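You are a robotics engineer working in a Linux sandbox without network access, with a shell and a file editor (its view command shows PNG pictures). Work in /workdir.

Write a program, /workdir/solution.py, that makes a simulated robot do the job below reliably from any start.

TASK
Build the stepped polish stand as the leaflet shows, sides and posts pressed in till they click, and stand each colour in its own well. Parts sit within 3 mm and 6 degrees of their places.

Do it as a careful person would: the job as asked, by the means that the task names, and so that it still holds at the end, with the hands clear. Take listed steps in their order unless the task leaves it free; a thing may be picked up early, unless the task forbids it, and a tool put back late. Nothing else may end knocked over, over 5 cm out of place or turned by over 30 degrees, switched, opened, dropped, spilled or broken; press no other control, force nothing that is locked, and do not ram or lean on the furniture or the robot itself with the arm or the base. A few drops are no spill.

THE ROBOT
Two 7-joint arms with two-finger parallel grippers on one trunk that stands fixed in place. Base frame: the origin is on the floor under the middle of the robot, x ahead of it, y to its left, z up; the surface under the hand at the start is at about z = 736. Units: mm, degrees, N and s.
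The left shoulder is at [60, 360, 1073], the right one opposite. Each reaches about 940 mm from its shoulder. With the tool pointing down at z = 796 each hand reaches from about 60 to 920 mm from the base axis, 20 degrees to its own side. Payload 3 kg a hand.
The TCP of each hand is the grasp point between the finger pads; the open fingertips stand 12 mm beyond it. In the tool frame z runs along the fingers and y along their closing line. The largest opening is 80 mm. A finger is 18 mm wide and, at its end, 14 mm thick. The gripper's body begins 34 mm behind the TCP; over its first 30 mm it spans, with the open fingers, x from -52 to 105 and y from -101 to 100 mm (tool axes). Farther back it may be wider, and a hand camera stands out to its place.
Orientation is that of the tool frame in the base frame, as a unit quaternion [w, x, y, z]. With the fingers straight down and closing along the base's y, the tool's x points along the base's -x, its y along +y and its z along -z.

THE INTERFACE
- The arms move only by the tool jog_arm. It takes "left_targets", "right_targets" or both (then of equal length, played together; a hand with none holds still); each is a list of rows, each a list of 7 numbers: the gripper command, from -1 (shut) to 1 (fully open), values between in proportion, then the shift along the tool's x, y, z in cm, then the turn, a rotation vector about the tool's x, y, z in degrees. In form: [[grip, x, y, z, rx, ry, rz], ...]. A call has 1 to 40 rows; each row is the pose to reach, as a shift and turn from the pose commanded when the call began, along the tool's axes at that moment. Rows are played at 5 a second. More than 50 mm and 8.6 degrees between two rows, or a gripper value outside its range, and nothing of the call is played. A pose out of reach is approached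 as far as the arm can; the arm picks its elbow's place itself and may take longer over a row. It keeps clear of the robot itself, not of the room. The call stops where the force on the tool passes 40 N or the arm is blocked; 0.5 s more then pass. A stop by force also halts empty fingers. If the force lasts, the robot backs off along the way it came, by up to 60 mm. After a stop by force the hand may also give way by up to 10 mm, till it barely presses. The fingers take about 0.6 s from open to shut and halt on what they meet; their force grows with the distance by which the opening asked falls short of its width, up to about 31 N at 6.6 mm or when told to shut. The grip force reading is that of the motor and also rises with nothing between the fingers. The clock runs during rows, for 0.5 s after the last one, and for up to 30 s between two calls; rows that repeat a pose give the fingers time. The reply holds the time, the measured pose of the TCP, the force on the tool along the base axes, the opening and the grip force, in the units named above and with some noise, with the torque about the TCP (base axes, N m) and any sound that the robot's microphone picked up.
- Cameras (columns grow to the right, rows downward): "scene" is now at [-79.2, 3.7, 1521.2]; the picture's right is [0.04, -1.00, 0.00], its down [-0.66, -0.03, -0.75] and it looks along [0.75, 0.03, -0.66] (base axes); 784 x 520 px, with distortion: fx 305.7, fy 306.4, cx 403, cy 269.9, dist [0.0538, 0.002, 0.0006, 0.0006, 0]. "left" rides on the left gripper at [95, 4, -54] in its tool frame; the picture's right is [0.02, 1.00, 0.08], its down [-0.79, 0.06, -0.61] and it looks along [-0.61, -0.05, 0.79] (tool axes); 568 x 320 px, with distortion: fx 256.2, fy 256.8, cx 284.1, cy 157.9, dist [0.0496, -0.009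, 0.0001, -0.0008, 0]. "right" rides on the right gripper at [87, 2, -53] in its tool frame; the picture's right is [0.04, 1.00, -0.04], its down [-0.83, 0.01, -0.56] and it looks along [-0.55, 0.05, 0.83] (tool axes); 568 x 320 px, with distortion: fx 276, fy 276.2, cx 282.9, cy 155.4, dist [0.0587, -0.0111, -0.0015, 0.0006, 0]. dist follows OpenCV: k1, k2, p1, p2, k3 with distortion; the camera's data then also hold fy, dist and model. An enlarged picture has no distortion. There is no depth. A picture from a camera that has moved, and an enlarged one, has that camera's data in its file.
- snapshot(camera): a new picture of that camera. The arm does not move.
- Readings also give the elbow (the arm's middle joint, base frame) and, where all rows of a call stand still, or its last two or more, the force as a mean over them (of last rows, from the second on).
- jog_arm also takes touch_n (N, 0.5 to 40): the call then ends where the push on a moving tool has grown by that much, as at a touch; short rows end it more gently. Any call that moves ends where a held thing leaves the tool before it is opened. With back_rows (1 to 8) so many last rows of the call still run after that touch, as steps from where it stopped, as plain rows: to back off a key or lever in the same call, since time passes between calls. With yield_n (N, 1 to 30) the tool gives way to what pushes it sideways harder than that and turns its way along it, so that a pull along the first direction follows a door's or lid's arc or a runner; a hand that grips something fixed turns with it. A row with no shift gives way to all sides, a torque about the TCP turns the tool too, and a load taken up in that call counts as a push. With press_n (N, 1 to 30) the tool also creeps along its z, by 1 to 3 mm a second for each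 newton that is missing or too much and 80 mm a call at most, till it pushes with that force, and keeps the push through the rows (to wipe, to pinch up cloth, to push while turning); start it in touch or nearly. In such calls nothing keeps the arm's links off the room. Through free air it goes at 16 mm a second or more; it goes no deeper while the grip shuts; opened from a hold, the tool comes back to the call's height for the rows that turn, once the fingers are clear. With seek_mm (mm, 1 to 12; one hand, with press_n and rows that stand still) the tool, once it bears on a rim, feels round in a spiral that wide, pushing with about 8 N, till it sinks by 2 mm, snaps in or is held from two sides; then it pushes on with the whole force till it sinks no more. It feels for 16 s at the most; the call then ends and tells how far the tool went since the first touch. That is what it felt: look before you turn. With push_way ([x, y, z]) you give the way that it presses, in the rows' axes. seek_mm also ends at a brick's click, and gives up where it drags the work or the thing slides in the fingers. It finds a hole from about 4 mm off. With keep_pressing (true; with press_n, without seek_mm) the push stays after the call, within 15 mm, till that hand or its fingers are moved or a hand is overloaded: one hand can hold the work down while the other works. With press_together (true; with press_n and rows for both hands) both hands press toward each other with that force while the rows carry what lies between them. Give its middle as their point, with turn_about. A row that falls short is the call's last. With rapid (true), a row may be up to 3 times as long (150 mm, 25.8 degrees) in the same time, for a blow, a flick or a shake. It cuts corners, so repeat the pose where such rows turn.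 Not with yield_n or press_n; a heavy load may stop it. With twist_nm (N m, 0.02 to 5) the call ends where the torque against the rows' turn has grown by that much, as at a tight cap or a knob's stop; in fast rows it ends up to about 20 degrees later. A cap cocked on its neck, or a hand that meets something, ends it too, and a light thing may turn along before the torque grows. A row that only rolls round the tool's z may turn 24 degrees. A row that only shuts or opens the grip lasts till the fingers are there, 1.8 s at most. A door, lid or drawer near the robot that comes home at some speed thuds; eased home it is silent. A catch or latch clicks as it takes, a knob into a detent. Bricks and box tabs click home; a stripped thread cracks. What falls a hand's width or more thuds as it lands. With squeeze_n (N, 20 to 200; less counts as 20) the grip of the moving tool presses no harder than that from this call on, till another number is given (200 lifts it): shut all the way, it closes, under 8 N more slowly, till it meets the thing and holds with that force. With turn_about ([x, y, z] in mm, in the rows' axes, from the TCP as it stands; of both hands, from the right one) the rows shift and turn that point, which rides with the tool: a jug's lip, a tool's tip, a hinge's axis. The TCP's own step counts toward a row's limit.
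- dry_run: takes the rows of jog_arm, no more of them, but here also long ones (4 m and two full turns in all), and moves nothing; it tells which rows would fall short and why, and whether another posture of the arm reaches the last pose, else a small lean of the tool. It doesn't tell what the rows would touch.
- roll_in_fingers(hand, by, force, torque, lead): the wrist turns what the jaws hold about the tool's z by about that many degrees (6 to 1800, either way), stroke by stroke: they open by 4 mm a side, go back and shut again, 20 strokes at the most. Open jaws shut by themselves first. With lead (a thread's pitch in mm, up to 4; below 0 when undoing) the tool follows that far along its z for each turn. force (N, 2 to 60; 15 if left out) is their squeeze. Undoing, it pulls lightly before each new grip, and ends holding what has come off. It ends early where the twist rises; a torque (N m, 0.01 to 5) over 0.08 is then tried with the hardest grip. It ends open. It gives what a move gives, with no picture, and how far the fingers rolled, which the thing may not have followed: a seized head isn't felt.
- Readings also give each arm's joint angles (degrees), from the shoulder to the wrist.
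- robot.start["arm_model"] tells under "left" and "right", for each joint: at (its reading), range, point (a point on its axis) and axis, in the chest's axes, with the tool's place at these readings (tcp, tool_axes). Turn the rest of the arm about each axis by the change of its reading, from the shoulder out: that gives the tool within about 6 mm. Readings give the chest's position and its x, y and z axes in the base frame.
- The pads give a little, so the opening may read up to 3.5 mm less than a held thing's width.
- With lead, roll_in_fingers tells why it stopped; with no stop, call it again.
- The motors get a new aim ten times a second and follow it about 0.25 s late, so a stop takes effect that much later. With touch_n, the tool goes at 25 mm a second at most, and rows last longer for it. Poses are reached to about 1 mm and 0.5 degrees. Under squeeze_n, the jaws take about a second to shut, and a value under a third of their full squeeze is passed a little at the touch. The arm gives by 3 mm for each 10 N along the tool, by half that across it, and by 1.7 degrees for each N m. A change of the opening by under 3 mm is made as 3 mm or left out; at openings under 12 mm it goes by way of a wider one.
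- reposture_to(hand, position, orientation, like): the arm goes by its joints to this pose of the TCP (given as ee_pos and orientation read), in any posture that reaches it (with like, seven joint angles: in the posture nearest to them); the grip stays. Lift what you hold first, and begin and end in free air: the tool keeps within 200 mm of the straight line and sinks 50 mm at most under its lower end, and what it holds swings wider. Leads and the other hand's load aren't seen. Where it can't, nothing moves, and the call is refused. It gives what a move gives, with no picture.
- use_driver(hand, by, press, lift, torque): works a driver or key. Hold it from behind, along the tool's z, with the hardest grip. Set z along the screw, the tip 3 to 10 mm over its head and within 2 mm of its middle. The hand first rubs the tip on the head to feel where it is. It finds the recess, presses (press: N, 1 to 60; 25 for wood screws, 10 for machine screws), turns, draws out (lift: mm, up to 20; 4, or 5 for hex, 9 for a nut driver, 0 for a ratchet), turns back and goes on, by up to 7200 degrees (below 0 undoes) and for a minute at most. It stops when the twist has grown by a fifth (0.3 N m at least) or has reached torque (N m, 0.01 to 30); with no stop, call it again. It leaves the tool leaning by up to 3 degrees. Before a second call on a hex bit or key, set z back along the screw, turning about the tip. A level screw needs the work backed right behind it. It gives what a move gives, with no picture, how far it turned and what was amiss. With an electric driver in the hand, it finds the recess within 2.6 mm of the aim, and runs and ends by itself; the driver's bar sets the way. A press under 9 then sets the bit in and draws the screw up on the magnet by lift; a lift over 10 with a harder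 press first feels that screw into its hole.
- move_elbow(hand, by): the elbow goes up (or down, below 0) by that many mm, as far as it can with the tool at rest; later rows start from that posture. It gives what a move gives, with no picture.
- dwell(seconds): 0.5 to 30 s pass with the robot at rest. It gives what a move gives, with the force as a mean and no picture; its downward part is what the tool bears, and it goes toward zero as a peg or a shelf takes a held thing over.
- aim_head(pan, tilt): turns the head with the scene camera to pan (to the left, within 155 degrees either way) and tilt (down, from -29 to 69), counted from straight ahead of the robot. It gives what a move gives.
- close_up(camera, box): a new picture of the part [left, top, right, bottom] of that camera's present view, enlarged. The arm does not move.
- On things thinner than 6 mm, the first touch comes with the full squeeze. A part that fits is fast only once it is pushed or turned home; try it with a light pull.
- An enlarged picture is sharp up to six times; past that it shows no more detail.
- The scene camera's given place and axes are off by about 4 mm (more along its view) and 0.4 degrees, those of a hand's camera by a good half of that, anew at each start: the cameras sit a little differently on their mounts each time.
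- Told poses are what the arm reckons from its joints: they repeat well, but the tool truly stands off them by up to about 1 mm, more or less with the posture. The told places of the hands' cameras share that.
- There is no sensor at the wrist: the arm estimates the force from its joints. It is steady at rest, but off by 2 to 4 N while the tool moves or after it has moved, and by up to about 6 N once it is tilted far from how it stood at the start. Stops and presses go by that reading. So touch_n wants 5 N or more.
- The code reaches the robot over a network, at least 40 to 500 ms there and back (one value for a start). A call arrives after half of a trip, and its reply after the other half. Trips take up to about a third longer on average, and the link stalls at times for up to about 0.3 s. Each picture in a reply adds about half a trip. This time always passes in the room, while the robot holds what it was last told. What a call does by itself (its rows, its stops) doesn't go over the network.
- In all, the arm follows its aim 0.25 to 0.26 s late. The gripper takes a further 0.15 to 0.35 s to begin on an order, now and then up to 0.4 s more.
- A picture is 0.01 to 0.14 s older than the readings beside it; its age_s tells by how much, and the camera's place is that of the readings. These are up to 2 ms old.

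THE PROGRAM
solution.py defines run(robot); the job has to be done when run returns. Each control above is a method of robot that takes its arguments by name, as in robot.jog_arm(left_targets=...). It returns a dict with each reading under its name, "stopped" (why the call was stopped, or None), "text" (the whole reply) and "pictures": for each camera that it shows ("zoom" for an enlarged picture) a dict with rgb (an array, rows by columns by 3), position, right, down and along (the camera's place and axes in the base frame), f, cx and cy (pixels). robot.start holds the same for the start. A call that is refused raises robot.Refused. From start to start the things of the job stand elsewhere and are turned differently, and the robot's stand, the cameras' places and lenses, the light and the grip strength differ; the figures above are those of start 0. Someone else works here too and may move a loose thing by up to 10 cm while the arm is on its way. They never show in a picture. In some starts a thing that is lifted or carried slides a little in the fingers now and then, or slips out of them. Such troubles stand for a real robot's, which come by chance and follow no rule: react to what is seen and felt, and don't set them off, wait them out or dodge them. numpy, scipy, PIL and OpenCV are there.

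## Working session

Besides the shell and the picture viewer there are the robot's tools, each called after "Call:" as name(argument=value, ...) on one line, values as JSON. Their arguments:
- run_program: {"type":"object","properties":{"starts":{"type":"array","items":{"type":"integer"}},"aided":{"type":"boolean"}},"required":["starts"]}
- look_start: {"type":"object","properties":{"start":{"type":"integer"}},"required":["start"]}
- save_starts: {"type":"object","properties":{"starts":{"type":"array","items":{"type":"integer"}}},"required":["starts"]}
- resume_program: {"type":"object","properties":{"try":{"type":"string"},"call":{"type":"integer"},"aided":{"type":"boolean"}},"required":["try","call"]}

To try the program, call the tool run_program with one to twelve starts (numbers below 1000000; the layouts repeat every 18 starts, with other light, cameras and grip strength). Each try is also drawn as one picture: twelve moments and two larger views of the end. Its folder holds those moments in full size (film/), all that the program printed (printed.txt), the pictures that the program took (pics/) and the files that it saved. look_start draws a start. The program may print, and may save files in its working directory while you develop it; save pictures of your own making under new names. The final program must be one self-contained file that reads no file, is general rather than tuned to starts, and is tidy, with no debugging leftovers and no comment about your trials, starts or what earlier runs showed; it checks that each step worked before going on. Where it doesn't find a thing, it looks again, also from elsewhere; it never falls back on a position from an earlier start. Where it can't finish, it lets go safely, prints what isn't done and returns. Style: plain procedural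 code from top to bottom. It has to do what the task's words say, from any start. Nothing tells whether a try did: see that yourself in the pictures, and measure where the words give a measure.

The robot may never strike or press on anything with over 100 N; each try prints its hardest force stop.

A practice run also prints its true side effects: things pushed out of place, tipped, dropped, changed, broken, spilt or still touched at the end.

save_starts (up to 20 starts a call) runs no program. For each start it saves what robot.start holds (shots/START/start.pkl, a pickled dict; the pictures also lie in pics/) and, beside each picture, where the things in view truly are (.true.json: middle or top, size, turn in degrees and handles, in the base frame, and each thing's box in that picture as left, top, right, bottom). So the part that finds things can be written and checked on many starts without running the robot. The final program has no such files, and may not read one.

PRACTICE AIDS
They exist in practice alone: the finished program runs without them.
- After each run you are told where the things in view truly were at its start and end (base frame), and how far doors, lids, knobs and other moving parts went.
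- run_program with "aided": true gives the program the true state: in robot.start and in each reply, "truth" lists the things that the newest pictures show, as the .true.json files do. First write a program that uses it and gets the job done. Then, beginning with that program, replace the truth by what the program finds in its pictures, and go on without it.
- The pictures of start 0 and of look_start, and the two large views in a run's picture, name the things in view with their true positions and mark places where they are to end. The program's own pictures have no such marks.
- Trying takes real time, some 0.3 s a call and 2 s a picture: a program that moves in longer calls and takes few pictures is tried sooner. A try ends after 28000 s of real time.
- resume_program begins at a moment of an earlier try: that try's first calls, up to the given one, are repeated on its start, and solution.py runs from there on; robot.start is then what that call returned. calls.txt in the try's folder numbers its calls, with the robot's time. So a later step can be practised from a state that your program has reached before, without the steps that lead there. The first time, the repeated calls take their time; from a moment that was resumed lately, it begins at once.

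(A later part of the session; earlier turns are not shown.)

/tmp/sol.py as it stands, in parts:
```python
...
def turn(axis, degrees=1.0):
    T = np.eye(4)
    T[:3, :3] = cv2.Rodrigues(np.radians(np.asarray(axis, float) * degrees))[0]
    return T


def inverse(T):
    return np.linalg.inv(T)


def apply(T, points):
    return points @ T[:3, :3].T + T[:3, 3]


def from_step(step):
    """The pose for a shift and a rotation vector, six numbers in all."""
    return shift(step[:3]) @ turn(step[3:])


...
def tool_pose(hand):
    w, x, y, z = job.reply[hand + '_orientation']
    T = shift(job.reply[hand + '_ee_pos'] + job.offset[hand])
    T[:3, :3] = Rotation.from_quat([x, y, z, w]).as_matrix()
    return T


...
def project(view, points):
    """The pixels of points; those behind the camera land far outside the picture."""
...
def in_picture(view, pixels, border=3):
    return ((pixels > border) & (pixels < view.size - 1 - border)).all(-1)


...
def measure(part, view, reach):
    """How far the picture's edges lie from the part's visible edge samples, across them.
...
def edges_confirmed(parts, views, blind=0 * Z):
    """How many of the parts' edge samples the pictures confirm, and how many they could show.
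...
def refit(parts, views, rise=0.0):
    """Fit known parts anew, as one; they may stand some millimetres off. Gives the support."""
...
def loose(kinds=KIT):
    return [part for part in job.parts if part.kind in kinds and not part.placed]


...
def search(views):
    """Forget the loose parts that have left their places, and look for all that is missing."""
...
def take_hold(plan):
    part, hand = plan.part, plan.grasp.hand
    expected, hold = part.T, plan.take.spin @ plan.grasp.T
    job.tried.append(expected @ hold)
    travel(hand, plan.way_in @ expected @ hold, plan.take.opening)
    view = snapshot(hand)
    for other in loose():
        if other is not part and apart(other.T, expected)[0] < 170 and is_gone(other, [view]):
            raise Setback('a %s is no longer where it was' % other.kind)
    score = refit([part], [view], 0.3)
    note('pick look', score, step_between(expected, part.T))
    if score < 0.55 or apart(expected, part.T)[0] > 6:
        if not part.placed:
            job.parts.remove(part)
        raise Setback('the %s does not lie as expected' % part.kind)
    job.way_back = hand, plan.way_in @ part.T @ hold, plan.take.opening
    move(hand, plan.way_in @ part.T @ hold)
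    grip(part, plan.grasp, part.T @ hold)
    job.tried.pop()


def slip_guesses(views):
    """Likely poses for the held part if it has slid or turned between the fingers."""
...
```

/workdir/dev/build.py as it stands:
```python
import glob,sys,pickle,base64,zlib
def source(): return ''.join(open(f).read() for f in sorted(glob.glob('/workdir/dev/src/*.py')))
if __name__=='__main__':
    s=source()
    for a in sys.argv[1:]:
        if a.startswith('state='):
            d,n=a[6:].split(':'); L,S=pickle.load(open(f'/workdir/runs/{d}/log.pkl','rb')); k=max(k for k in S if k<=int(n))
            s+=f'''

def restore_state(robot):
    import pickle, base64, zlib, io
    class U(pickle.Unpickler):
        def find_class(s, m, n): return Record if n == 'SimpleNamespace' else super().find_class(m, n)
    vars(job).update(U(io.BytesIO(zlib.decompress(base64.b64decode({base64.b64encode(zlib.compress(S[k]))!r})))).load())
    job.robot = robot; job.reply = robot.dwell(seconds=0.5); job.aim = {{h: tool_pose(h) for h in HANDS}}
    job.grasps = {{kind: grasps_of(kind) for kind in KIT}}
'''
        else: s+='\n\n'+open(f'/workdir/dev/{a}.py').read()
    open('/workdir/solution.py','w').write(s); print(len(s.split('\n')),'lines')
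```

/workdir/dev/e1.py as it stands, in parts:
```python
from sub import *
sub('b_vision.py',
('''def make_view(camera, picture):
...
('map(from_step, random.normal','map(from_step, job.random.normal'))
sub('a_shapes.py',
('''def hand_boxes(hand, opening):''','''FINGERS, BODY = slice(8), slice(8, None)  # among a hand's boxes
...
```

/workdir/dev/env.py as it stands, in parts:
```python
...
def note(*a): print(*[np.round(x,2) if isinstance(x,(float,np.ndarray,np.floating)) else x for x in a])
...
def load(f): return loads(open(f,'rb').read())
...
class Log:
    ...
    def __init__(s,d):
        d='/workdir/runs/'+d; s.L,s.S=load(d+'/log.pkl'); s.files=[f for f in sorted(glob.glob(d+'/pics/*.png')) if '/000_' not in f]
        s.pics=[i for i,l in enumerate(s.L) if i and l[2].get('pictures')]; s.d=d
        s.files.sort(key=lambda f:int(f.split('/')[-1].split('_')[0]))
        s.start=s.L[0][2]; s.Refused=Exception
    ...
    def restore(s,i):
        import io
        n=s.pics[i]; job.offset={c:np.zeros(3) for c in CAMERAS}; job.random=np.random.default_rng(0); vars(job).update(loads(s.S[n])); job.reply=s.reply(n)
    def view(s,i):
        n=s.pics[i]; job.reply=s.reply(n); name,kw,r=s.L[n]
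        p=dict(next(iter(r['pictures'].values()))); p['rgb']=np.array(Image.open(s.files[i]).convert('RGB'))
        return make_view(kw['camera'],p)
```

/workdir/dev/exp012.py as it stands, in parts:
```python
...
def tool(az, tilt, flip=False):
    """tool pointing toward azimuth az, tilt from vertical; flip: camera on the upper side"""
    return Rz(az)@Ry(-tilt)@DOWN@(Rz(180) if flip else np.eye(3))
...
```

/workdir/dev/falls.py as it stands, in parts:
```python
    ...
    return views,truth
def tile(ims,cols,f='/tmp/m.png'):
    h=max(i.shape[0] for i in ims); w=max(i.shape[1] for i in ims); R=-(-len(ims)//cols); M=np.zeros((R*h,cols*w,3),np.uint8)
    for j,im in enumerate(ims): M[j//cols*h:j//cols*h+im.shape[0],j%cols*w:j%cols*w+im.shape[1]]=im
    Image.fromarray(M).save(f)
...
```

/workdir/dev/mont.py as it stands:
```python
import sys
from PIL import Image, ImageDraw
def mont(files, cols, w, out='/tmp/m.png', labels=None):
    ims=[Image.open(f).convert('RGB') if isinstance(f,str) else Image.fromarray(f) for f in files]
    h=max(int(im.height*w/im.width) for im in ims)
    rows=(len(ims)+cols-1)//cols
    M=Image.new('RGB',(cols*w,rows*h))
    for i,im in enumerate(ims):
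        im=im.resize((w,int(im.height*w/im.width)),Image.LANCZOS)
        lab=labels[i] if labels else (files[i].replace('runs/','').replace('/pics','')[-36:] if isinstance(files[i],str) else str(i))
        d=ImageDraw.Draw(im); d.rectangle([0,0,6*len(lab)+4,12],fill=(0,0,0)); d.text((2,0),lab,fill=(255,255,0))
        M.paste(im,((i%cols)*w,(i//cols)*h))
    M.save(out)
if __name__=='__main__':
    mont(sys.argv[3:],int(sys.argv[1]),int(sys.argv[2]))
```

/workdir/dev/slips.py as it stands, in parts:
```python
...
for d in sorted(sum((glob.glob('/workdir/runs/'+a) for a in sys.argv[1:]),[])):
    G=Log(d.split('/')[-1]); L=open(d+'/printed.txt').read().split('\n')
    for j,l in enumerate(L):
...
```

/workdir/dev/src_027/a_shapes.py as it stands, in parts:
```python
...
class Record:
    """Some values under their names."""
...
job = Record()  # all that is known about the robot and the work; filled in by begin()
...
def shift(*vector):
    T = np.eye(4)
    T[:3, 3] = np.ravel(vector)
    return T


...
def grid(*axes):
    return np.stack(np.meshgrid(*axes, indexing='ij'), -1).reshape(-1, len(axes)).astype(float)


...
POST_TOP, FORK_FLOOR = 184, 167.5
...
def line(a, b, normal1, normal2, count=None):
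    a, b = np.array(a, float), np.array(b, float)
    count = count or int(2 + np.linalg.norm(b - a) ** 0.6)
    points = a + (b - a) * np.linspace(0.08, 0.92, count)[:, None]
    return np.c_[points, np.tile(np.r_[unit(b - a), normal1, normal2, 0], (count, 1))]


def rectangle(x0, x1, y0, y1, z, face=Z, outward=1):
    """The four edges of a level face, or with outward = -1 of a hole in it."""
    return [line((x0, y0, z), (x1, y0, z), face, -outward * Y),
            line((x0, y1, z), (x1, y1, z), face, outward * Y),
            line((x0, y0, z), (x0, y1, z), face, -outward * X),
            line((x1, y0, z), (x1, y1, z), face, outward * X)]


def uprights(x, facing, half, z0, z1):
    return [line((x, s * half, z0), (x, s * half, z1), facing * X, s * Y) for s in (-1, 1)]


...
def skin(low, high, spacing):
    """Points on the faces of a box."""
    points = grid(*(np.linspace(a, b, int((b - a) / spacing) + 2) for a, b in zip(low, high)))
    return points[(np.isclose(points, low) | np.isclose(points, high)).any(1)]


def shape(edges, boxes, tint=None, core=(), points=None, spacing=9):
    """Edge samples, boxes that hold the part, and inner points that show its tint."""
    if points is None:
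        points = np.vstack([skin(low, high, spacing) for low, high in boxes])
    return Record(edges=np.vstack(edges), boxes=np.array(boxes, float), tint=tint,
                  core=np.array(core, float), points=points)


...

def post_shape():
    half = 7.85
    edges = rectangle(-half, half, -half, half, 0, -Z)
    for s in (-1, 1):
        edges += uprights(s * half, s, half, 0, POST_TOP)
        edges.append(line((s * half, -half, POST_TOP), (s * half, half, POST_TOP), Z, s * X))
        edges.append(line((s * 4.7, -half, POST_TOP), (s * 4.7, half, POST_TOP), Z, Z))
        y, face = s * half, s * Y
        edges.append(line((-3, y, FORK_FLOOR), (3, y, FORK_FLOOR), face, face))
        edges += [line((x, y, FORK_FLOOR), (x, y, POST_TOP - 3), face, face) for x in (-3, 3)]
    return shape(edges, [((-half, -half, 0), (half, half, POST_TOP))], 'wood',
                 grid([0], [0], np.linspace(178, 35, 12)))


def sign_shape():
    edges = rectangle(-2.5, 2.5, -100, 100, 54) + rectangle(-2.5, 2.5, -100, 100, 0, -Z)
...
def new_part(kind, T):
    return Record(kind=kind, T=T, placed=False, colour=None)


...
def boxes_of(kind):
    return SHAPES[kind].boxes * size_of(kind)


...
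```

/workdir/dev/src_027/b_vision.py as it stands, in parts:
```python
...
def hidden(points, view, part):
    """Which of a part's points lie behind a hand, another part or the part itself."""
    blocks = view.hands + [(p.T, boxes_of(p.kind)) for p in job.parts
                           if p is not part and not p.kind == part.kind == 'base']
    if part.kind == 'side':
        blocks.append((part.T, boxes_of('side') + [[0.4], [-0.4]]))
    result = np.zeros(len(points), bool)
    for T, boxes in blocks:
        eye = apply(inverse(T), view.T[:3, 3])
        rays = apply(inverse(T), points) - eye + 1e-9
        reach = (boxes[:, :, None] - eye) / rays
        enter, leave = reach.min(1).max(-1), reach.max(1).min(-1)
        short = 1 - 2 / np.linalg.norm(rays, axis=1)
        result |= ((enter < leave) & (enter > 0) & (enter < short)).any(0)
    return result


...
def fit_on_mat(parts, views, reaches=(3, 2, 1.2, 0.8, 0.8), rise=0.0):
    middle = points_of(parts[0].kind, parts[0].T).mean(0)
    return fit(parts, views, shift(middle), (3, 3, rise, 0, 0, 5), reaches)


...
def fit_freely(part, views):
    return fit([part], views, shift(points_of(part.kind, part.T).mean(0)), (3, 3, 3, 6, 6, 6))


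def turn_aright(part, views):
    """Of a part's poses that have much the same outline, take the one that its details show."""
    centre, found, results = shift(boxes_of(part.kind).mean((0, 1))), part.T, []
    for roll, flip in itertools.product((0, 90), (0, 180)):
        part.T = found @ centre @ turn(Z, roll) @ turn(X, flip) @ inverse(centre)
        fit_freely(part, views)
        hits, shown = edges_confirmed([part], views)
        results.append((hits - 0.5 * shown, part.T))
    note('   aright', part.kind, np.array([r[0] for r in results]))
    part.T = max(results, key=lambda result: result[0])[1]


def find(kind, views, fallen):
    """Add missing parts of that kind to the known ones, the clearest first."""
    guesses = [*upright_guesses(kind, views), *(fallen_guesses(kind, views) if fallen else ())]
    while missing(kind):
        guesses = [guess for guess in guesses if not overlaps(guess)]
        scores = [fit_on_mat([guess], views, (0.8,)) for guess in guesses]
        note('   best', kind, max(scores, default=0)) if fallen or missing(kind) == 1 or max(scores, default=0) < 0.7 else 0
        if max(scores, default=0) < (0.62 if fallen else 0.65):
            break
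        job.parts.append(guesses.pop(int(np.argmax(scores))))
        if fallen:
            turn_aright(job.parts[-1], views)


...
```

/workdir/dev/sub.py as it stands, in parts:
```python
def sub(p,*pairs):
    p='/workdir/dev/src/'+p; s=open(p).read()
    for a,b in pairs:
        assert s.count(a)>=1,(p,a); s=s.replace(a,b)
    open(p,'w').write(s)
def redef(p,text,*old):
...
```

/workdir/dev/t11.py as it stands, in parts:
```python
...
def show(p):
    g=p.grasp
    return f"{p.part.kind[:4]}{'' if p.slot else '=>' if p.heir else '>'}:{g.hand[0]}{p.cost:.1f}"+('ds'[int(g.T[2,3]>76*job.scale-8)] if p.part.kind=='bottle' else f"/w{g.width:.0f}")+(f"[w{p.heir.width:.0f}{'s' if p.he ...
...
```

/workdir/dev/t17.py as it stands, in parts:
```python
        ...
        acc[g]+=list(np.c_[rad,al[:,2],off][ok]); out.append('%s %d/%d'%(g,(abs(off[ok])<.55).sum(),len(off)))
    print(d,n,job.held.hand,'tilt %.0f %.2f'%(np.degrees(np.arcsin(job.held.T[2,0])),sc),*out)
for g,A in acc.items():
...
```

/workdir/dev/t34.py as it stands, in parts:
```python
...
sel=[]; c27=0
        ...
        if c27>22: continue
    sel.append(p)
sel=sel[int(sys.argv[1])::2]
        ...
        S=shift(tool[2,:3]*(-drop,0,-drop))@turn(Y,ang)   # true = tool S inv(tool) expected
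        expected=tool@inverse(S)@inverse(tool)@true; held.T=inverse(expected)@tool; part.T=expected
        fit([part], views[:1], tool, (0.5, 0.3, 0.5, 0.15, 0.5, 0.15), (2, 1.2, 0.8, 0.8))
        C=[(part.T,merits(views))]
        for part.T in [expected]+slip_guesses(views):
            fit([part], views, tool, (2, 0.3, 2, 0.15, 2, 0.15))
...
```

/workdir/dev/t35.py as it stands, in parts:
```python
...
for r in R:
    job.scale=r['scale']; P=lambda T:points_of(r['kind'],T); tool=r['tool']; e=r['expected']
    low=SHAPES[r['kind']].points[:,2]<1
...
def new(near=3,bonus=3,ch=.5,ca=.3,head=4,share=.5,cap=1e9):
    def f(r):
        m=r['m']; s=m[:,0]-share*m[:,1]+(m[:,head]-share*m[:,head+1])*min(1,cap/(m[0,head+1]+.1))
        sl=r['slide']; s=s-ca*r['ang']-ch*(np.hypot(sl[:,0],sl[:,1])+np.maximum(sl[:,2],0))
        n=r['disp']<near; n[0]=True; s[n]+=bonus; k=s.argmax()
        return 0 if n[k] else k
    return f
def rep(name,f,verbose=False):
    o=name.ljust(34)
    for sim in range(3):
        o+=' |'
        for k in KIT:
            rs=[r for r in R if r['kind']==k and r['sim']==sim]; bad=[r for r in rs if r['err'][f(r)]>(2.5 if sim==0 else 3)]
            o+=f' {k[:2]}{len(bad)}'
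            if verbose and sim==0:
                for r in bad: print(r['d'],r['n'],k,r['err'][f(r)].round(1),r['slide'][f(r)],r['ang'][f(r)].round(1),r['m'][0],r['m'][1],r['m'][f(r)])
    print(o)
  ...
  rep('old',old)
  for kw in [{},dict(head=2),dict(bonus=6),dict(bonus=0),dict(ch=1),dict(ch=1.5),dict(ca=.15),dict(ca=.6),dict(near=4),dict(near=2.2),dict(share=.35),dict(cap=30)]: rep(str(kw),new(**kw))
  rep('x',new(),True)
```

```bash
cd /workdir/dev && export OMP_NUM_THREADS=1 && cat > t36.py <<'E'
from t35 import *
rep('oracle',lambda r:r['err'].argmin())
f=new(near=4,ch=.7)
for k in ('post','side','bottle','ledge'):
  c=0
  for r in R:
    if r['kind']==k and r['sim']==1 and r['err'][f(r)]>3 and c<9:
        c+=1; j=f(r); b=r['err'].argmin()
        print(r['d'][-2:],r['n'],k,'drop %.0f'%(r['expected']-r['true'])[2,3],'err %.1f'%r['err'][j],(r['C'][j][0]-r['true'])[:3,3].round(1),r['m'][j][[0,1,4,5]].round(0),'best %.1f'%r['err'][b],r['m'][b][[0,1,4,5]].round(0))
E
python3 t36.py
```

```text
oracle                             | le0 si0 bo0 si0 po0 | le3 si1 bo9 si7 po2 | le5 si0 bo10 si5 po4
23 106 post drop 17 err 3.4 [-3.  -0.9  1.3] [15. 16.  7.  8.] best 3.4 [15. 16.  7.  8.]
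29 211 post drop 20 err 4.1 [ 3.6  1.7 -0.9] [30. 34.  9. 10.] best 2.4 [24. 35.  9. 10.]
33 143 post drop 20 err 16.5 [ 12.    0.7 -10.2] [18. 26.  8.  9.] best 5.7 [15. 27.  8.  9.]
33 182 post drop 14 err 15.9 [-0.1 -0.2 15.6] [29. 29. 10. 13.] best 2.4 [30. 43.  1. 17.]
33 239 post drop 13 err 13.4 [ -2.6  -0.3 -12.9] [28. 43.  6.  9.] best 2.8 [11. 20.  8.  9.]
23 131 post drop 10 err 18.0 [  6.9   0.3 -16. ] [25. 25.  4.  8.] best 2.3 [ 9. 11.  8.  8.]
29 498 post drop 7 err 4.8 [ 1.7  1.  -4.1] [34. 40. 10. 11.] best 2.9 [26. 34.  9. 10.]
31 139 post drop 16 err 9.6 [-7.3  1.4  5.7] [ 8. 12.  8.  8.] best 0.6 [10. 12.  8.  8.]
33 152 post drop 11 err 11.0 [ 1.1 -0.1 10.9] [25. 44.  8.  8.] best 1.0 [28. 43.  8.  8.]
23 43 side drop 19 err 19.7 [ 0.9 -0.4 19. ] [ 8. 15.  2. 14.] best 12.6 [ 5. 18. 13. 15.]
26 65 side drop 21 err 6.2 [-1.9 -2.  -1.4] [23. 26. 30. 31.] best 5.5 [12. 21. 29. 31.]
27 67 side drop 6 err 7.0 [-3.8  0.3  2.1] [14. 14. 10. 16.] best 6.2 [10. 14.  8. 15.]
29 114 side drop 15 err 5.7 [-3.3 -0.2  1.4] [27. 27. 15. 20.] best 1.6 [14. 19. 15. 20.]
34 92 side drop 20 err 5.9 [1.1 0.1 3.1] [23. 27.  6.  6.] best 2.6 [23. 27.  6.  6.]
35 43 side drop 10 err 9.0 [-5.6 -0.8  2.5] [ 9.  9. 11. 18.] best 6.7 [ 7. 10.  7. 18.]
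35 97 side drop 5 err 5.2 [-0.3  0.3  4.4] [15. 17.  5.  5.] best 1.0 [17. 17.  5.  5.]
26 40 side drop 20 err 4.9 [0.9 0.  3.1] [17. 21. 17. 17.] best 4.6 [17. 22. 17. 17.]
31 92 side drop 6 err 4.3 [-2.2  0.5  2.2] [14. 15. 12. 12.] best 4.3 [14. 15. 12. 12.]
23 302 bottle drop 9 err 4.9 [-4.2 -0.1 -0.9] [24. 33.  0.  0.] best 2.5 [23. 33.  0.  0.]
23 507 bottle drop 13 err 12.7 [-0.1  0.2 12.7] [ 7. 15.  0.  0.] best 12.7 [ 7. 15.  0.  0.]
26 298 bottle drop 17 err 3.3 [-2.7 -1.7  0.9] [26. 33.  0.  0.] best 2.7 [29. 32.  0.  0.]
27 318 bottle drop 12 err 3.4 [-3.   0.2  0.5] [28. 33.  0.  0.] best 3.4 [28. 33.  0.  0.]
27 363 bottle drop 10 err 3.6 [-3.3 -0.6  0.5] [23. 32.  0.  3.] best 2.7 [18. 29.  0.  3.]
29 668 bottle drop 22 err 4.6 [3.8 1.7 0.6] [27. 32.  1.  3.] best 4.1 [20. 33.  2.  3.]
29 766 bottle drop 11 err 5.7 [-3.7 -3.7 -0.6] [23. 32.  3. 11.] best 2.2 [24. 32.  0. 12.]
31 627 bottle drop 19 err 19.0 [-0.   0.1 19. ] [ 3. 14.  0.  2.] best 5.2 [16. 33.  0.  3.]
33 458 bottle drop 13 err 3.4 [1.9 0.6 1. ] [25. 32.  0.  0.] best 1.3 [19. 32.  0.  0.]
34 259 ledge drop 16 err 16.3 [-0.   0.1 16.2] [ 7. 34.  5. 15.] best 12.8 [25. 33. 11. 58.]
23 277 ledge drop 21 err 20.9 [-0.  -0.  20.8] [ 6. 17.  1. 13.] best 10.3 [26. 34.  5. 42.]
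31 247 ledge drop 12 err 11.1 [ 4.  -0.8 -6. ] [33. 33.  4. 41.] best 6.6 [26. 47.  4. 43.]
```

```bash
cd /workdir/dev && export OMP_NUM_THREADS=1 && grep -h " IN " ../runs/02[2-7]*/printed.txt | awk '{print $4,$5}' | sort | uniq -c | sort -k2,2 -k3,3n | awk '{printf "%s%s:%s ",$2,$3,$1}'; echo; grep -h SETBACK ../runs/02[2-7]*/printed.txt | sed 's/.*SETBACK//' | cut -c1-70 | sed 's/[0-9.]\+/#/g' | sort | uniq -c | sort -rn | head -20
cat > t37.py <<'E'
from env import *
import env,re
env.note=lambda *a:0
def merit(p,views):
    h,s=edges_confirmed([p],views); return h-.5*s
for d in sorted(sum((glob.glob('/workdir/runs/'+a) for a in sys.argv[1:]),[])):
    G=Log(d.split('/')[-1]); L=open(d+'/printed.txt').read().split('\n'); o=d[-11:]+': '
    for j,l in enumerate(L):
        if 'PLAN' in l and 'post' in l and 'pick look' in L[j+1]:
            n=int(L[j+1][1:].split()[0]); i=G.pics.index(n); G.restore(i); v=G.view(i); tool=tool_pose(v.camera)
            p=min(loose(['post']),key=lambda p:np.linalg.norm((apply(inverse(tool),apply(p.T,150*Z)))*(1,3,.3))); T=p.T; m=[]
            for yaw in (0,90):
                p.T=T@turn(Z,yaw); refit([p],[v],.3); m.append(merit(p,[v]))
            o+=f'{n}:{m[0]-m[1]:.0f} '
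    print(o,flush=True)
E
python3 t37.py '02[2346]*' & python3 t37.py '027*' > /tmp/a.txt; wait; cat /tmp/a.txt
```

```text
bottle0:115 bottle1:2 bottle9:1 ledge0:40 ledge3:1 post0:29 post2:1 post3:2 side0:49 side8:1 sign0:14 
     18  no way was found to fetch the bottle # of the bottom ledge
     15  the bottle is not in the fingers
     13  no way was found to fetch the right side
     10  the left arm fell short
     10  the bottle has slipped in the fingers
     10  no way was found to fetch the bottle # of the top ledge
      8  the sign has slipped in the fingers
      8  the post does not stand as expected
      7  no way was found to fetch the top ledge
      6  stopped in row # (left hand): the force on the tool changed by as muc
      4  the sign does not go in
      4  the post has slipped in the fingers
      4  stopped in row # (right hand): the force on the tool changed by as mu
      4  a ledge is no longer where it was
      3  the side is not in the fingers
      3  no way was found to fetch the right post
      2  the side has slipped in the fingers
      2  the post does not go in
      2  the ledge is not in the fingers
      2  the ledge does not lie as expected
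022_start28: 108:17 132:11 156:4 184:11 192:15 
022_start78: 103:10 128:11 
023_start25: 181:6 205:16 223:20 
023_start30: 91:9 103:13 119:2 132:13 159:3 167:8 175:5 183:29 
024_start21: 
024_start22: 
024_start26: 
024_start32: 
026_start21: 111:9 140:5 
026_start22: 120:11 149:17 
026_start30: 109:9 133:7 
026_start32: 123:11 150:10 166:19 
027_start23: 96:12 124:16 
027_start26: 94:17 122:8 
027_start27: 125:10 153:9 
027_start29: 133:10 154:3 180:8 202:6 341:6 488:6 
027_start31: 110:4 132:11 
027_start33: 133:14 199:1 229:19 
027_start34: 110:16 137:7 
027_start35: 114:7 143:-1 161:-14 
```

```bash
cd /workdir/dev && export OMP_NUM_THREADS=1 && python3 - <<'E'
from sub import *
sub('a_shapes.py',("Record(kind=kind, T=T, placed=False, colour=None)","Record(kind=kind, T=T, placed=False, colour=None, votes=np.zeros(4))"))
redef('b_vision.py','''
def turn_aright(part, views):
    """Of a part's poses that have much the same outline, take the one that its details show.

    All looks at the part have a vote in that. Tells whether it was a new one.
    """
    centre, known, poses = shift(boxes_of(part.kind).mean((0, 1))), part.T, []
    for roll, flip in itertools.product((0, 90), (0, 180)):
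        part.T = known @ centre @ turn(Z, roll) @ turn(X, flip) @ inverse(centre)
        poses.append(part.T)
        fit_freely(part, views)
        hits, shown = edges_confirmed([part], views)
        part.votes[len(poses) - 1] += hits - 0.5 * shown
    note('   aright', part.kind, part.votes)
    best = part.votes.argmax()
    part.T, part.votes = poses[best], part.votes[np.arange(4) ^ best]
    return best > 0
''')
sub('b_vision.py',("""        if fallen:
            turn_aright(job.parts[-1], views)
""","""        if (fallen or kind == 'post') and turn_aright(job.parts[-1], views):
            fit_on_mat(job.parts[-1:], views, rise=1.0 * fallen)
"""))
E
cat > t37.py <<'E'
from env import *
import env,re
env.note=lambda *a:0
for d in sorted(sum((glob.glob('/workdir/runs/'+a) for a in sys.argv[1:]),[])):
    G=Log(d.split('/')[-1]); L=open(d+'/printed.txt').read().split('\n'); o=d[-11:]+': '
    first=int(next(l for l in L if 'PLAN' in l)[1:].split()[0]); k=next(i for i,n in enumerate(G.pics) if n>first)
    G.restore(k); views=[G.view(i) for i in range(7,k-1)]; o+=str(len(views))
    for p in loose(['post']):
        p.votes=np.zeros(4); T=p.T; b=turn_aright(p,views); o+=' '+'!'*int(b)+str((p.votes[1:]-p.votes[0]).round().astype(int))
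    o+=' picks '
    for j,l in enumerate(L):
        if 'PLAN' in l and 'post' in l and 'pick look' in L[j+1]:
            n=int(L[j+1][1:].split()[0]); i=G.pics.index(n); G.restore(i); v=G.view(i); tool=tool_pose(v.camera)
            p=min(loose(['post']),key=lambda p:np.linalg.norm((apply(inverse(tool),apply(p.T,150*Z)))*(1,3,.3))); refit([p],[v],.3)
            p.votes=np.zeros(4); b=turn_aright(p,[v]); o+='!'*int(b)+str((p.votes[1:]-p.votes[0]).round().astype(int))
    print(re.sub(' +',' ',o),flush=True)
E
python3 t37.py '02[23456]*' & python3 t37.py '027*' > /tmp/a.txt; wait; cat /tmp/a.txt
```

```text
022_start28: 5 [-16 -24 -5] [ -9 -18 -16] picks [ -3 -12 -2][ -1 -15 -13][ 0 -8 0]![-10 -12 -18]![ -4 -1 -20]
022_start78: 5 [ -7 -16 -22] [-15 -25 -11] picks [ -1 -16 -3][-11 -5 -2]
023_start25: 5 [-18 -31 -21] [-12 -32 -18] picks ![ -4 0 -11][ 0 -17 -5][ -9 -14 -1]
023_start30: 5 ![ -5 -6 -18] ![-12 -7 -23] picks ![ -3 -1 -15][-2 -8 -5][-3 -3 -3]![ -6 -2 -21][ 0 -9 0][ -3 -16 -3]![-1 0 -4][ -8 -14 -8]
024_start21: 4 [-23 -19 -28] ![ -2 -12 -17] picks 
024_start22: 4 [-13 -17 -10] [-13 -21 -12] picks 
024_start26: 4 [-36 -37 -28] [-10 -20 -3] picks 
024_start32: 4 [-16 -17 -10] [-29 -14 -1] picks 
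025_start39: 4 ![-10 -3 -2] [-10 -25 -19] picks 
025_start41: 4 [-13 -20 -24] [ -6 -18 -26] picks 
025_start45: 4 [-18 -26 -20] [-13 -23 -19] picks 
025_start47: 4 [-33 -23 -23] [ -1 -17 -6] picks 
025_start49: 4 [-13 -25 -22] [ -7 -17 -3] picks 
027_start23: 7 [-28 -51 -31] [-17 -56 -23] picks [ -4 -13 -4]![ -5 -7 -12]
027_start26: 7 [-34 -24 -34] ![-40 -4 -7] picks ![ -3 0 -13]![ -3 0 -12]
027_start27: 7 [-27 -38 -13] [-20 -38 -45] picks ![ -1 -7 -11][ 0 -13 -9]
027_start29: 7 ![-31 -46 -3] ![ -8 -8 -50] picks [ 0 -12 0][ -1 -12 -7][-9 -9 -9]![-12 -8 -13]![-11 -5 -14]![-12 -4 -14]
027_start31: 7 [-23 -29 -33] ![ -5 -1 -43] picks ![-12 -1 -2]![ -3 -8 -14]
027_start33: 15 [-66 -53 -70] [-35 -42 -8] picks ![ -5 -1 -18]![-8 -2 -4][ -1 -19 -4]
027_start34: 7 ![ -8 -14 -30] [-31 -60 -34] picks [ -2 -11 -2][ -7 -13 -4]
027_start35: 7 [ -9 -43 -3] ![-11 -41 -31] picks [ -4 -14 -7]![-8 -2 -1]![-16 -18 -8]Traceback (most recent call last):
  File "/workdir/dev/t37.py", line 6, in <module>
    first=int(next(l for l in L if 'PLAN' in l)[1:].split()[0]); k=next(i for i,n in enumerate(G.pics) if n>first)
              ~~~~^^^^^^^^^^^^^^^^^^^^^^^^^^^^^
StopIteration
```

```bash
cd /workdir/dev && export OMP_NUM_THREADS=1 && cat > mkposts.py <<'E'
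from env import *
import env,re
env.note=lambda *a:0
out=[]
for d in sorted(sum((glob.glob('/workdir/runs/'+a) for a in sys.argv[1:]),[])):
    G=Log(d.split('/')[-1]); L=open(d+'/printed.txt').read().split('\n'); name=d.split('/')[-1]
    if not any('PLAN' in l for l in L): continue
    first=int(next(l for l in L if 'PLAN' in l)[1:].split()[0]); k=next(i for i,n in enumerate(G.pics) if n>first)
    G.restore(k)
    for p in loose(['post']): out.append(('survey',name,k,list(range(7,min(k,14))),job.parts.index(p),p.T))
    for j,l in enumerate(L):
        if 'PLAN' in l and 'post' in l and 'pick look' in L[j+1]:
            n=int(L[j+1][1:].split()[0]); i=G.pics.index(n); G.restore(i); v=G.view(i); tool=tool_pose(v.camera)
            p=min(loose(['post']),key=lambda p:np.linalg.norm((apply(inverse(tool),apply(p.T,150*Z)))*(1,3,.3))); s=refit([p],[v],.3)
            if s>.55: out.append(('pick',name,i,[i],job.parts.index(p),p.T))
pickle.dump(out,open('jobs/posts.pkl','wb')); print(len(out))
E
python3 mkposts.py '02[2-7]*'
cat > t38.py <<'E'
from env import *
C=[c for c in load('jobs/posts.pkl') if c[0]==sys.argv[1]]; ims=[]; G=None
for what,name,k,vs,ip,T in C[int(sys.argv[2])::int(sys.argv[3])]:
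    if G is None or not G.d.endswith(name): G=Log(name)
    G.restore(k); p=job.parts[ip]; p.T=T
    for i in vs:
        v=G.view(i); c=apply(T,175*job.scale*Z); u=project(v,c)
        if not in_picture(v,u): continue
        r=20*v.focal[0]/np.linalg.norm(c-v.T[:3,3]); z=100/r
        M=np.array([[z,0,100-z*u[0]],[0,z,100-z*u[1]]]); a=cv2.warpAffine(np.uint8(np.clip(v.rgb*1.4,0,255)),M,(200,200),flags=cv2.INTER_CUBIC); b=a.copy()
        pts,ac,off,px=measure(p,v,.8); ok=abs(np.nan_to_num(off,nan=9))<np.hypot(.8*px,.4)
        for q,o in zip(project(v,pts)@M[:,:2].T+M[:,2],ok): cv2.circle(b,tuple(int(x) for x in q),2,(0,255,0) if o else (0,80,255),-1)
        cv2.putText(a,name[1:3]+'_'+name[-2:]+' '+str(G.pics[i]),(2,12),0,.4,(255,255,0),1); ims.append(np.hstack([a,b]))
ims=ims[:28]; ims+=[ims[0]*0]*(-len(ims)%4); Image.fromarray(np.vstack([np.hstack(ims[i:i+4]) for i in range(0,len(ims),4)])).save('/tmp/m.png')
E
python3 t38.py pick 1 2
```

```text
98
```

View /tmp/m.png

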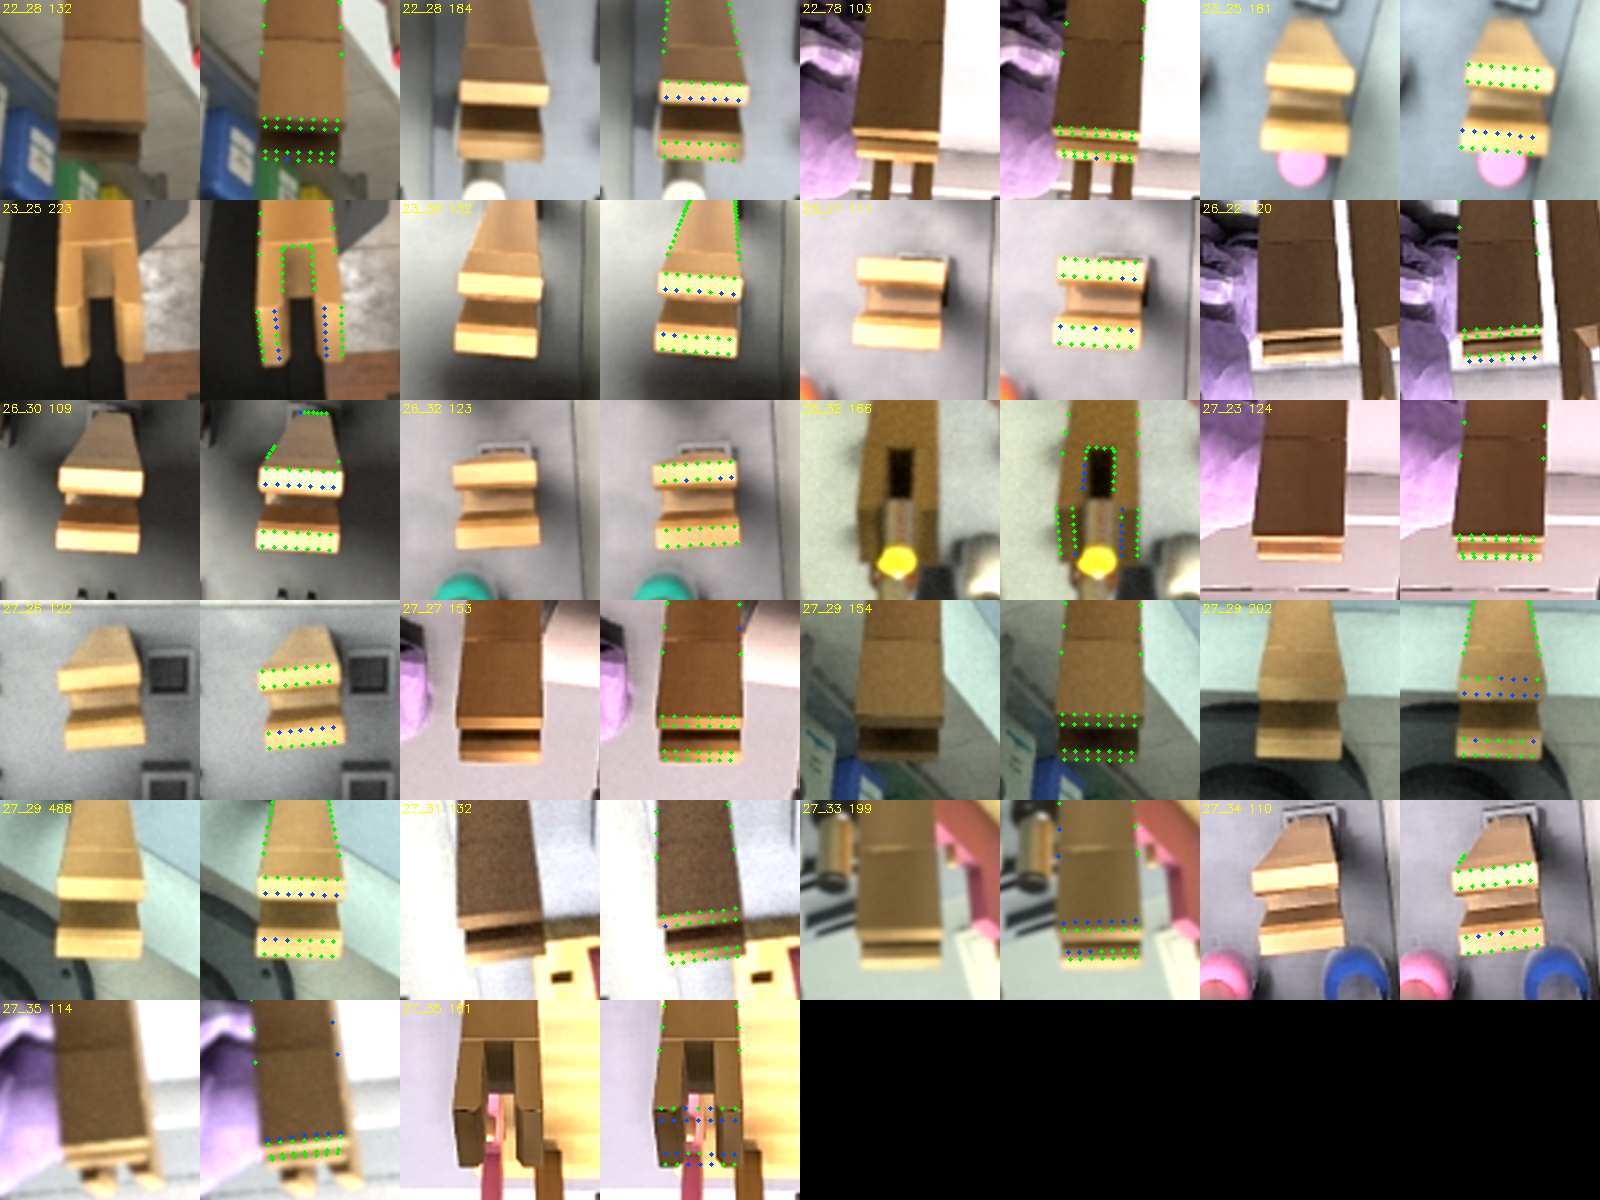

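```bash
cd /workdir/dev && export OMP_NUM_THREADS=1 && python3 - <<'E'
from sub import *
redef('a_shapes.py','''
def post_shape():
    half, floor, top = 7.85, FORK_FLOOR, POST_TOP
    edges = rectangle(-half, half, -half, half, 0, -Z)
    for s in (-1, 1):
        edges += uprights(s * half, s, half, 0, top) + uprights(s * 2.9, -s, half, floor, top - 2)
        edges += [line((s * x, -half, z), (s * x, half, z), Z, face) for x, z, face in
                  ((half, top, s * X), (4.7, top, Z), (2.9, top - 2, -s * X))]
        edges.append(line((-2.9, s * half, floor), (2.9, s * half, floor), Z, s * Y))
        edges.append(line((s * half, -half, floor), (s * half, half, floor), s * X, s * X, 4))
    boxes = [((-half, -half, 0), (half, half, floor)), ((-half, -half, floor), (-3.3, half, top)),
             ((3.3, -half, floor), (half, half, top))]
    return shape(edges, boxes, 'wood', grid([0], [0], np.linspace(178, 35, 12)),
                 skin(boxes[0][0], boxes[2][1], 9))
''')
sub('b_vision.py',("""    if part.kind == 'side':
        blocks.append((part.T, boxes_of('side') + [[0.4], [-0.4]]))""","""    if part.kind in ('side', 'post'):
        blocks.append((part.T, boxes_of(part.kind) + [[0.4], [-0.4]]))"""),
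("shift(boxes_of(part.kind).mean((0, 1))), part.T, []","shift(boxes_of(part.kind)[..., 2].max() / 2 * Z), part.T, []"),
("""        part.votes[len(poses) - 1] += hits - 0.5 * shown
""","""        headstand = part.kind != 'ledge' and part.T[2, 2] < -0.99
        part.votes[len(poses) - 1] += hits - 0.5 * shown - 50 * headstand
"""))
E
cat > t37.py <<'E'
from env import *
import env,re
env.note=lambda *a:0
G=None; o={'survey':[],'pick':[]}
for what,name,k,vs,ip,T in load('jobs/posts.pkl'):
    if what!=sys.argv[1]: continue
    if G is None or not G.d.endswith(name): G=Log(name)
    G.restore(k); p=job.parts[ip]; p.T=T; views=[G.view(i) for i in vs]; p.votes=np.zeros(4); b=turn_aright(p,views)
    best=int(abs(abs(p.T[:3,0]@T[:3,0])-1)>.5)*2; v=p.votes[np.arange(4)^best]; v=v-v[0]
    o[what].append(f"{name[1:3]}_{name[-2:]}:{v[2]:.0f}/{max(v[1],v[3])+50:.0f}")
print(*o[sys.argv[1]])
E
python3 t37.py survey & python3 t37.py pick > /tmp/a.txt; wait; cat /tmp/a.txt
```

```text
22_28:-32/-8 22_28:-22/-4 22_78:-21/-18 22_78:-29/-23 23_25:-33/-14 23_25:-41/-6 23_30:-20/-7 23_30:-24/5 24_21:-32/-18 24_21:-27/-20 24_22:-37/-22 24_22:-27/-19 24_26:-51/-41 24_26:-44/-6 24_32:-49/-19 24_32:-15/-8 25_39:-24/-5 25_39:-22/4 25_41:-41/-26 25_41:-14/-2 25_45:-47/-23 25_45:-40/-31 25_47:-47/-42 25_47:-36/-7 25_49:-40/-23 25_49:-29/7 25_52:-21/12 25_52:-22/-7 25_53:-53/-47 25_53:-10/-3 26_21:-59/-20 26_21:-39/7 26_22:-67/-50 26_22:-71/-32 26_30:-52/-5 26_30:-72/-36 26_32:-38/-14 26_32:-52/-39 27_23:-80/-42 27_23:-65/-33 27_26:-21/-46 27_26:-56/3 27_27:-46/-21 27_27:-61/-47 27_29:-49/-15 27_29:-56/-5 27_31:-24/-21 27_31:-65/-16 27_33:-82/-46 27_33:-40/-13 27_34:-60/-18 27_34:-50/-10 27_35:-68/-24 27_35:58/30
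22_28:-25/-6 22_28:-24/-1 22_28:-14/-2 22_28:-28/-3 22_28:-35/-10 22_78:-24/-8 22_78:-12/-4 23_25:-24/-1 23_25:-28/-0 23_25:-18/-10 23_30:-28/-12 23_30:-29/-8 23_30:-10/-2 26_21:-28/-5 26_21:-30/-8 26_22:-18/-5 26_22:-25/-9 26_30:-33/-11 26_30:-16/0 26_32:-23/-5 26_32:-18/0 26_32:-29/-14 27_23:-14/-4 27_23:-22/-6 27_26:-19/0 27_26:-31/-14 27_27:-23/-8 27_27:-26/-6 27_29:-21/-3 27_29:-18/-3 27_29:-5/-9 27_29:-22/-4 27_29:-25/-5 27_29:-25/-6 27_31:-18/-5 27_31:-20/-4 27_33:-27/-5 27_33:-17/-4 27_33:-34/-10 27_34:-30/-13 27_34:-20/-7 27_35:-26/-11 27_35:10/9 27_35:20/7
```

```bash
cd /workdir/dev && export OMP_NUM_THREADS=1 && python3 - <<'E'
s=open('t34.py').read()
s=s.replace("    for sim in range(3):","""    L=open(G.d+'/printed.txt').read(); seg=L[L.index('\\n[%d '%(n+1)):]; seg=seg[:seg.index('PLAN')] if 'PLAN' in seg else seg; nominal=true
    import re
    if re.search('IN \\\\w+ 0',seg): true=tool@from_step(np.array(re.search(r'slip \\[.*?\\] \\[(.*?)\\]',seg)[1].split(),float))@inverse(held.T)
    for sim in range(3):""").replace("@inverse(tool)@true; held","@inverse(tool)@nominal; held").replace("[expected]+slip_guesses(views)","[tool@shift(tool[2,:3]*(-by,0,-by))@inverse(held.T) for by in range(0,26,3)]+slip_guesses(views)")
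s=s.replace("    sel.append(p)","    if p[3]!='bottle' or p[2]%2: sel.append(p)")
open('t34.py','w').write(s)
s=open('t35.py').read()
s=s.replace("def rep(","""def three(tight=4,near=4,bonus=4,ch=.7,ca=.3,head=4,share=.5):
    def f(r):
        m=r['m']; s=m[:,0]-share*m[:,1]+(m[:,head]-share*m[:,head+1])
        sl=r['slide']; s=s-ca*r['ang']-ch*(np.hypot(sl[:,0],sl[:,1])+np.maximum(sl[:,2],0))
        n=r['disp']<near; n[0]=True; s[n]+=bonus; s[0]+=tight
        return s.argmax()
    return f
def rep(""").replace("(2.5 if sim==0 else 3)","(1.2 if sim==0 else 6)")
s=s[:s.index("  for kw in")]+"""  rep('oracle',lambda r:r['err'].argmin())
  for kw in [{},dict(tight=2),dict(tight=7),dict(tight=10),dict(tight=10,bonus=0),dict(tight=7,bonus=1),dict(tight=7,bonus=1,share=.6),dict(tight=7,bonus=1,share=.7),dict(tight=7,bonus=1,head=2)]: rep(str(kw).replace("'",'').replace(' ',''),three(**kw))
  rep('new',new(near=4,ch=.7,bonus=4))
  rep('x',three(tight=7,bonus=1),True)
"""
open('t35.py','w').write(s)
E
python3 t34.py 0 & python3 t34.py 1; wait; python3 t35.py
```

```text
195
192
{'ledge': 21, 'sign': 21, 'bottle': 44, 'side': 20, 'post': 23}
old                                | le0 si3 bo1 si3 po8 | le0 si0 bo0 si0 po3 | le1 si0 bo7 si3 po8
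oracle                             | le0 si0 bo0 si1 po2 | le0 si0 bo0 si0 po0 | le1 si0 bo0 si2 po4
{}                                 | le0 si1 bo1 si2 po7 | le0 si0 bo1 si1 po2 | le1 si0 bo8 si4 po12
{tight:2}                          | le0 si4 bo3 si3 po6 | le0 si0 bo0 si1 po2 | le1 si0 bo8 si4 po10
{tight:7}                          | le0 si1 bo0 si1 po4 | le0 si0 bo4 si1 po2 | le1 si0 bo13 si4 po14
{tight:10}                         | le0 si1 bo0 si1 po5 | le0 si0 bo11 si1 po7 | le1 si0 bo22 si7 po15
{tight:10,bonus:0}                 | le0 si1 bo0 si1 po5 | le0 si0 bo3 si1 po2 | le1 si0 bo10 si4 po13
{tight:7,bonus:1}                  | le0 si1 bo0 si2 po4 | le0 si0 bo1 si1 po2 | le1 si0 bo7 si4 po12
{tight:7,bonus:1,share:0.6}        | le0 si1 bo0 si2 po4 | le0 si0 bo3 si1 po1 | le2 si0 bo8 si4 po10
{tight:7,bonus:1,share:0.7}        | le0 si1 bo0 si2 po4 | le1 si0 bo4 si1 po1 | le3 si0 bo11 si4 po11
{tight:7,bonus:1,head:2}           | le0 si6 bo0 si2 po8 | le0 si0 bo1 si0 po2 | le1 si0 bo7 si3 po11
new                                | le0 si1 bo0 si1 po5 | le0 si0 bo0 si2 po3 | le1 si0 bo8 si4 po9
027_start26 153 sign 1.4 [-0.    0.69  1.16] 0.1 [ 2.74  2.9  64.07 88.43 75.87 88.44] [ 2.83  2.83 85.78 88.45 84.12 88.45] [ 2.83  2.83 85.78 88.45 84.12 88.45]
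027_start33 90 side 1.6 [ 0.83 -0.26  0.19] 0.4 [104.99 112.05  71.31  72.6   71.28  72.43] [105.86 111.91  71.46  72.61  71.37  72.52] [104.99 112.05  71.31  72.6   71.28  72.43]
027_start26 65 side 6.2 [ 0.55 -0.26 -1.6 ] 3.5 [12.62 22.29 25.45 31.04 28.45 31.23] [18.04 22.88 31.18 31.57 31.15 31.53] [25.34 25.58 22.64 31.83 28.09 31.28]
027_start27 135 post 2.7 [-0.3   0.06 -0.13] 0.3 [10.58 15.15  7.33  8.4   8.24  8.4 ] [15.   15.24  8.25  8.4   8.24  8.4 ] [10.58 15.15  7.33  8.4   8.24  8.4 ]
027_start33 182 post 2.0 [-0.39  0.22  0.13] 0.5 [37.96 63.4   0.91 16.19  0.91 16.19] [38.31 63.36  0.46 16.19  0.46 16.19] [37.96 63.4   0.91 16.19  0.91 16.19]
027_start23 131 post 1.8 [-0.34  0.17 -0.06] 0.5 [10.91 11.    8.    8.    8.01  8.01] [14.94 14.99  7.99  7.99  8.    8.  ] [10.91 11.    8.    8.    8.01  8.01]
027_start26 131 post 1.5 [-0.29 -0.42  0.62] 0.3 [42.23 48.25 11.36 11.48 11.51 11.51] [45.58 48.31 11.48 11.48 11.49 11.49] [42.23 48.25 11.36 11.48 11.51 11.51]
x                                  | le0 si1 bo0 si2 po4 | le0 si0 bo1 si1 po2 | le1 si0 bo7 si4 po12
```

```bash
cd /workdir/dev && export OMP_NUM_THREADS=1 && cat > t36.py <<'E'
from t35 import *
import re
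f=three(tight=7,bonus=1)
for r in R:
    if r['kind']=='post' and r['sim']==0:
        L=open('/workdir/runs/'+r['d']+'/printed.txt').read(); seg=L[L.index('\n[%d '%r['n']):]; seg=seg[:seg.index('PLAN')]
        y=r['tool'][:3,1]; A=np.c_[np.cross(y,Z),y,Z]; o=lambda T:((T-r['expected'])[:3,3]@A).round(1)
        print(r['d'][-2:],r['n'],re.findall(r'IN post (\d+)',seg) or ('fail' if 'probe' in seg else 'stage'),'tilt %.0f'%np.degrees(np.arcsin(r['tool'][2,0])),'true',o(r['true']),'tight',o(r['C'][0][0]),'joint',o(r['C'][1][0]),f(r))
E
python3 t36.py | sort -k3,3
```

```text
23 106 ['0'] tilt 35 true [3.  0.8 1.3] tight [-0.   0.5  0.1] joint [3.  0.8 1. ] 1
26 105 ['0'] tilt 30 true [-0.1  0.5  0.2] tight [-0.1  0.4  0.3] joint [-1.3  0.6  1. ] 0
26 131 ['0'] tilt 30 true [-0.4  0.8  2.1] tight [-0.2  0.5  0.6] joint [-0.5  0.8  2. ] 0
27 135 ['0'] tilt -20 true [-3.6  0.1  0.5] tight [-1.   0.  -0.1] joint [-3.2  0.  -0. ] 0
27 163 ['0'] tilt -10 true [-0.9 -0.  -0. ] tight [-0.8 -0.  -0.1] joint [-1.1 -0.1  0.3] 0
29 161 ['0'] tilt -10 true [-0.1  0.4  0.6] tight [-0.1  0.4  0.5] joint [-0.1  0.5  1.4] 0
29 498 ['0'] tilt 20 true [-0.7 -0.3  0.2] tight [-0.7 -0.3  0.3] joint [-2.1 -0.5  0.6] 0
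31 117 ['0'] tilt -15 true [-1.6 -0.5 -0.1] tight [-1.6 -0.5 -0.1] joint [-1.9 -0.2  0.2] 0
33 152 ['0'] tilt 32 true [-0.5  0.2 -0. ] tight [-0.5  0.2 -0. ] joint [-0.3  0.2 -0.9] 0
33 208 ['0'] tilt -15 true [0.3 0.2 0. ] tight [0.2 0.2 0.2] joint [0.3 0.3 0.9] 0
33 239 ['0'] tilt 31 true [ 0.  -0.   0.5] tight [-0.  -0.   0.6] joint [-0.3  0.1  2.3] 0
34 118 ['0'] tilt 30 true [-0.2  0.1  0.2] tight [-0.2  0.1  0.4] joint [-0.4  0.3  1.2] 0
34 147 ['0'] tilt -20 true [-2.  -0.1 -0.1] tight [-1.8 -0.1 -0.5] joint [-1.9  0.  -0.3] 0
35 124 ['0'] tilt -25 true [0.6 0.1 0.1] tight [0.6 0.1 0.2] joint [ 0.6  0.1 -0.6] 0
35 168 ['0'] tilt -5 true [0.1 0.5 0. ] tight [0.1 0.5 0. ] joint [-0.1  0.5  0.8] 0
31 139 ['2'] tilt -5 true [-0.  0.  0.] tight [-0.4 -0.3 -0.1] joint [-0.6 -0.1  0.3] 0
23 131 ['3'] tilt -25 true [-0. -0.  0.] tight [-1.7  0.3 -0.1] joint [-1.8  0.2 -0.4] 0
29 211 fail tilt 20 true [ 0. -0.  0.] tight [-0.4 -0.6  0.5] joint [-2.  -0.8  0.7] 0
29 348 fail tilt 20 true [0. 0. 0.] tight [-1.   0.1  0.4] joint [-2.7 -0.2  0.5] 0
29 478 stage tilt 20 true [-0.  0.  0.] tight [ 0.6  0.3 -0.1] joint [0.2 0.2 0.3] 0
33 143 stage tilt 30 true [ 0.  0. -0.] tight [-0.5  0.1  0.5] joint [-0.8  0.1  1.8] 0
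33 182 stage tilt 32 true [ 0. -0.  0.] tight [ 2.  -0.   0.1] joint [ 2.3 -0.  -0.2] 0
35 151 stage tilt -20 true [-0. -0.  0.] tight [1.1 0.1 0.3] joint [0.2 0.  0.5] 0
```

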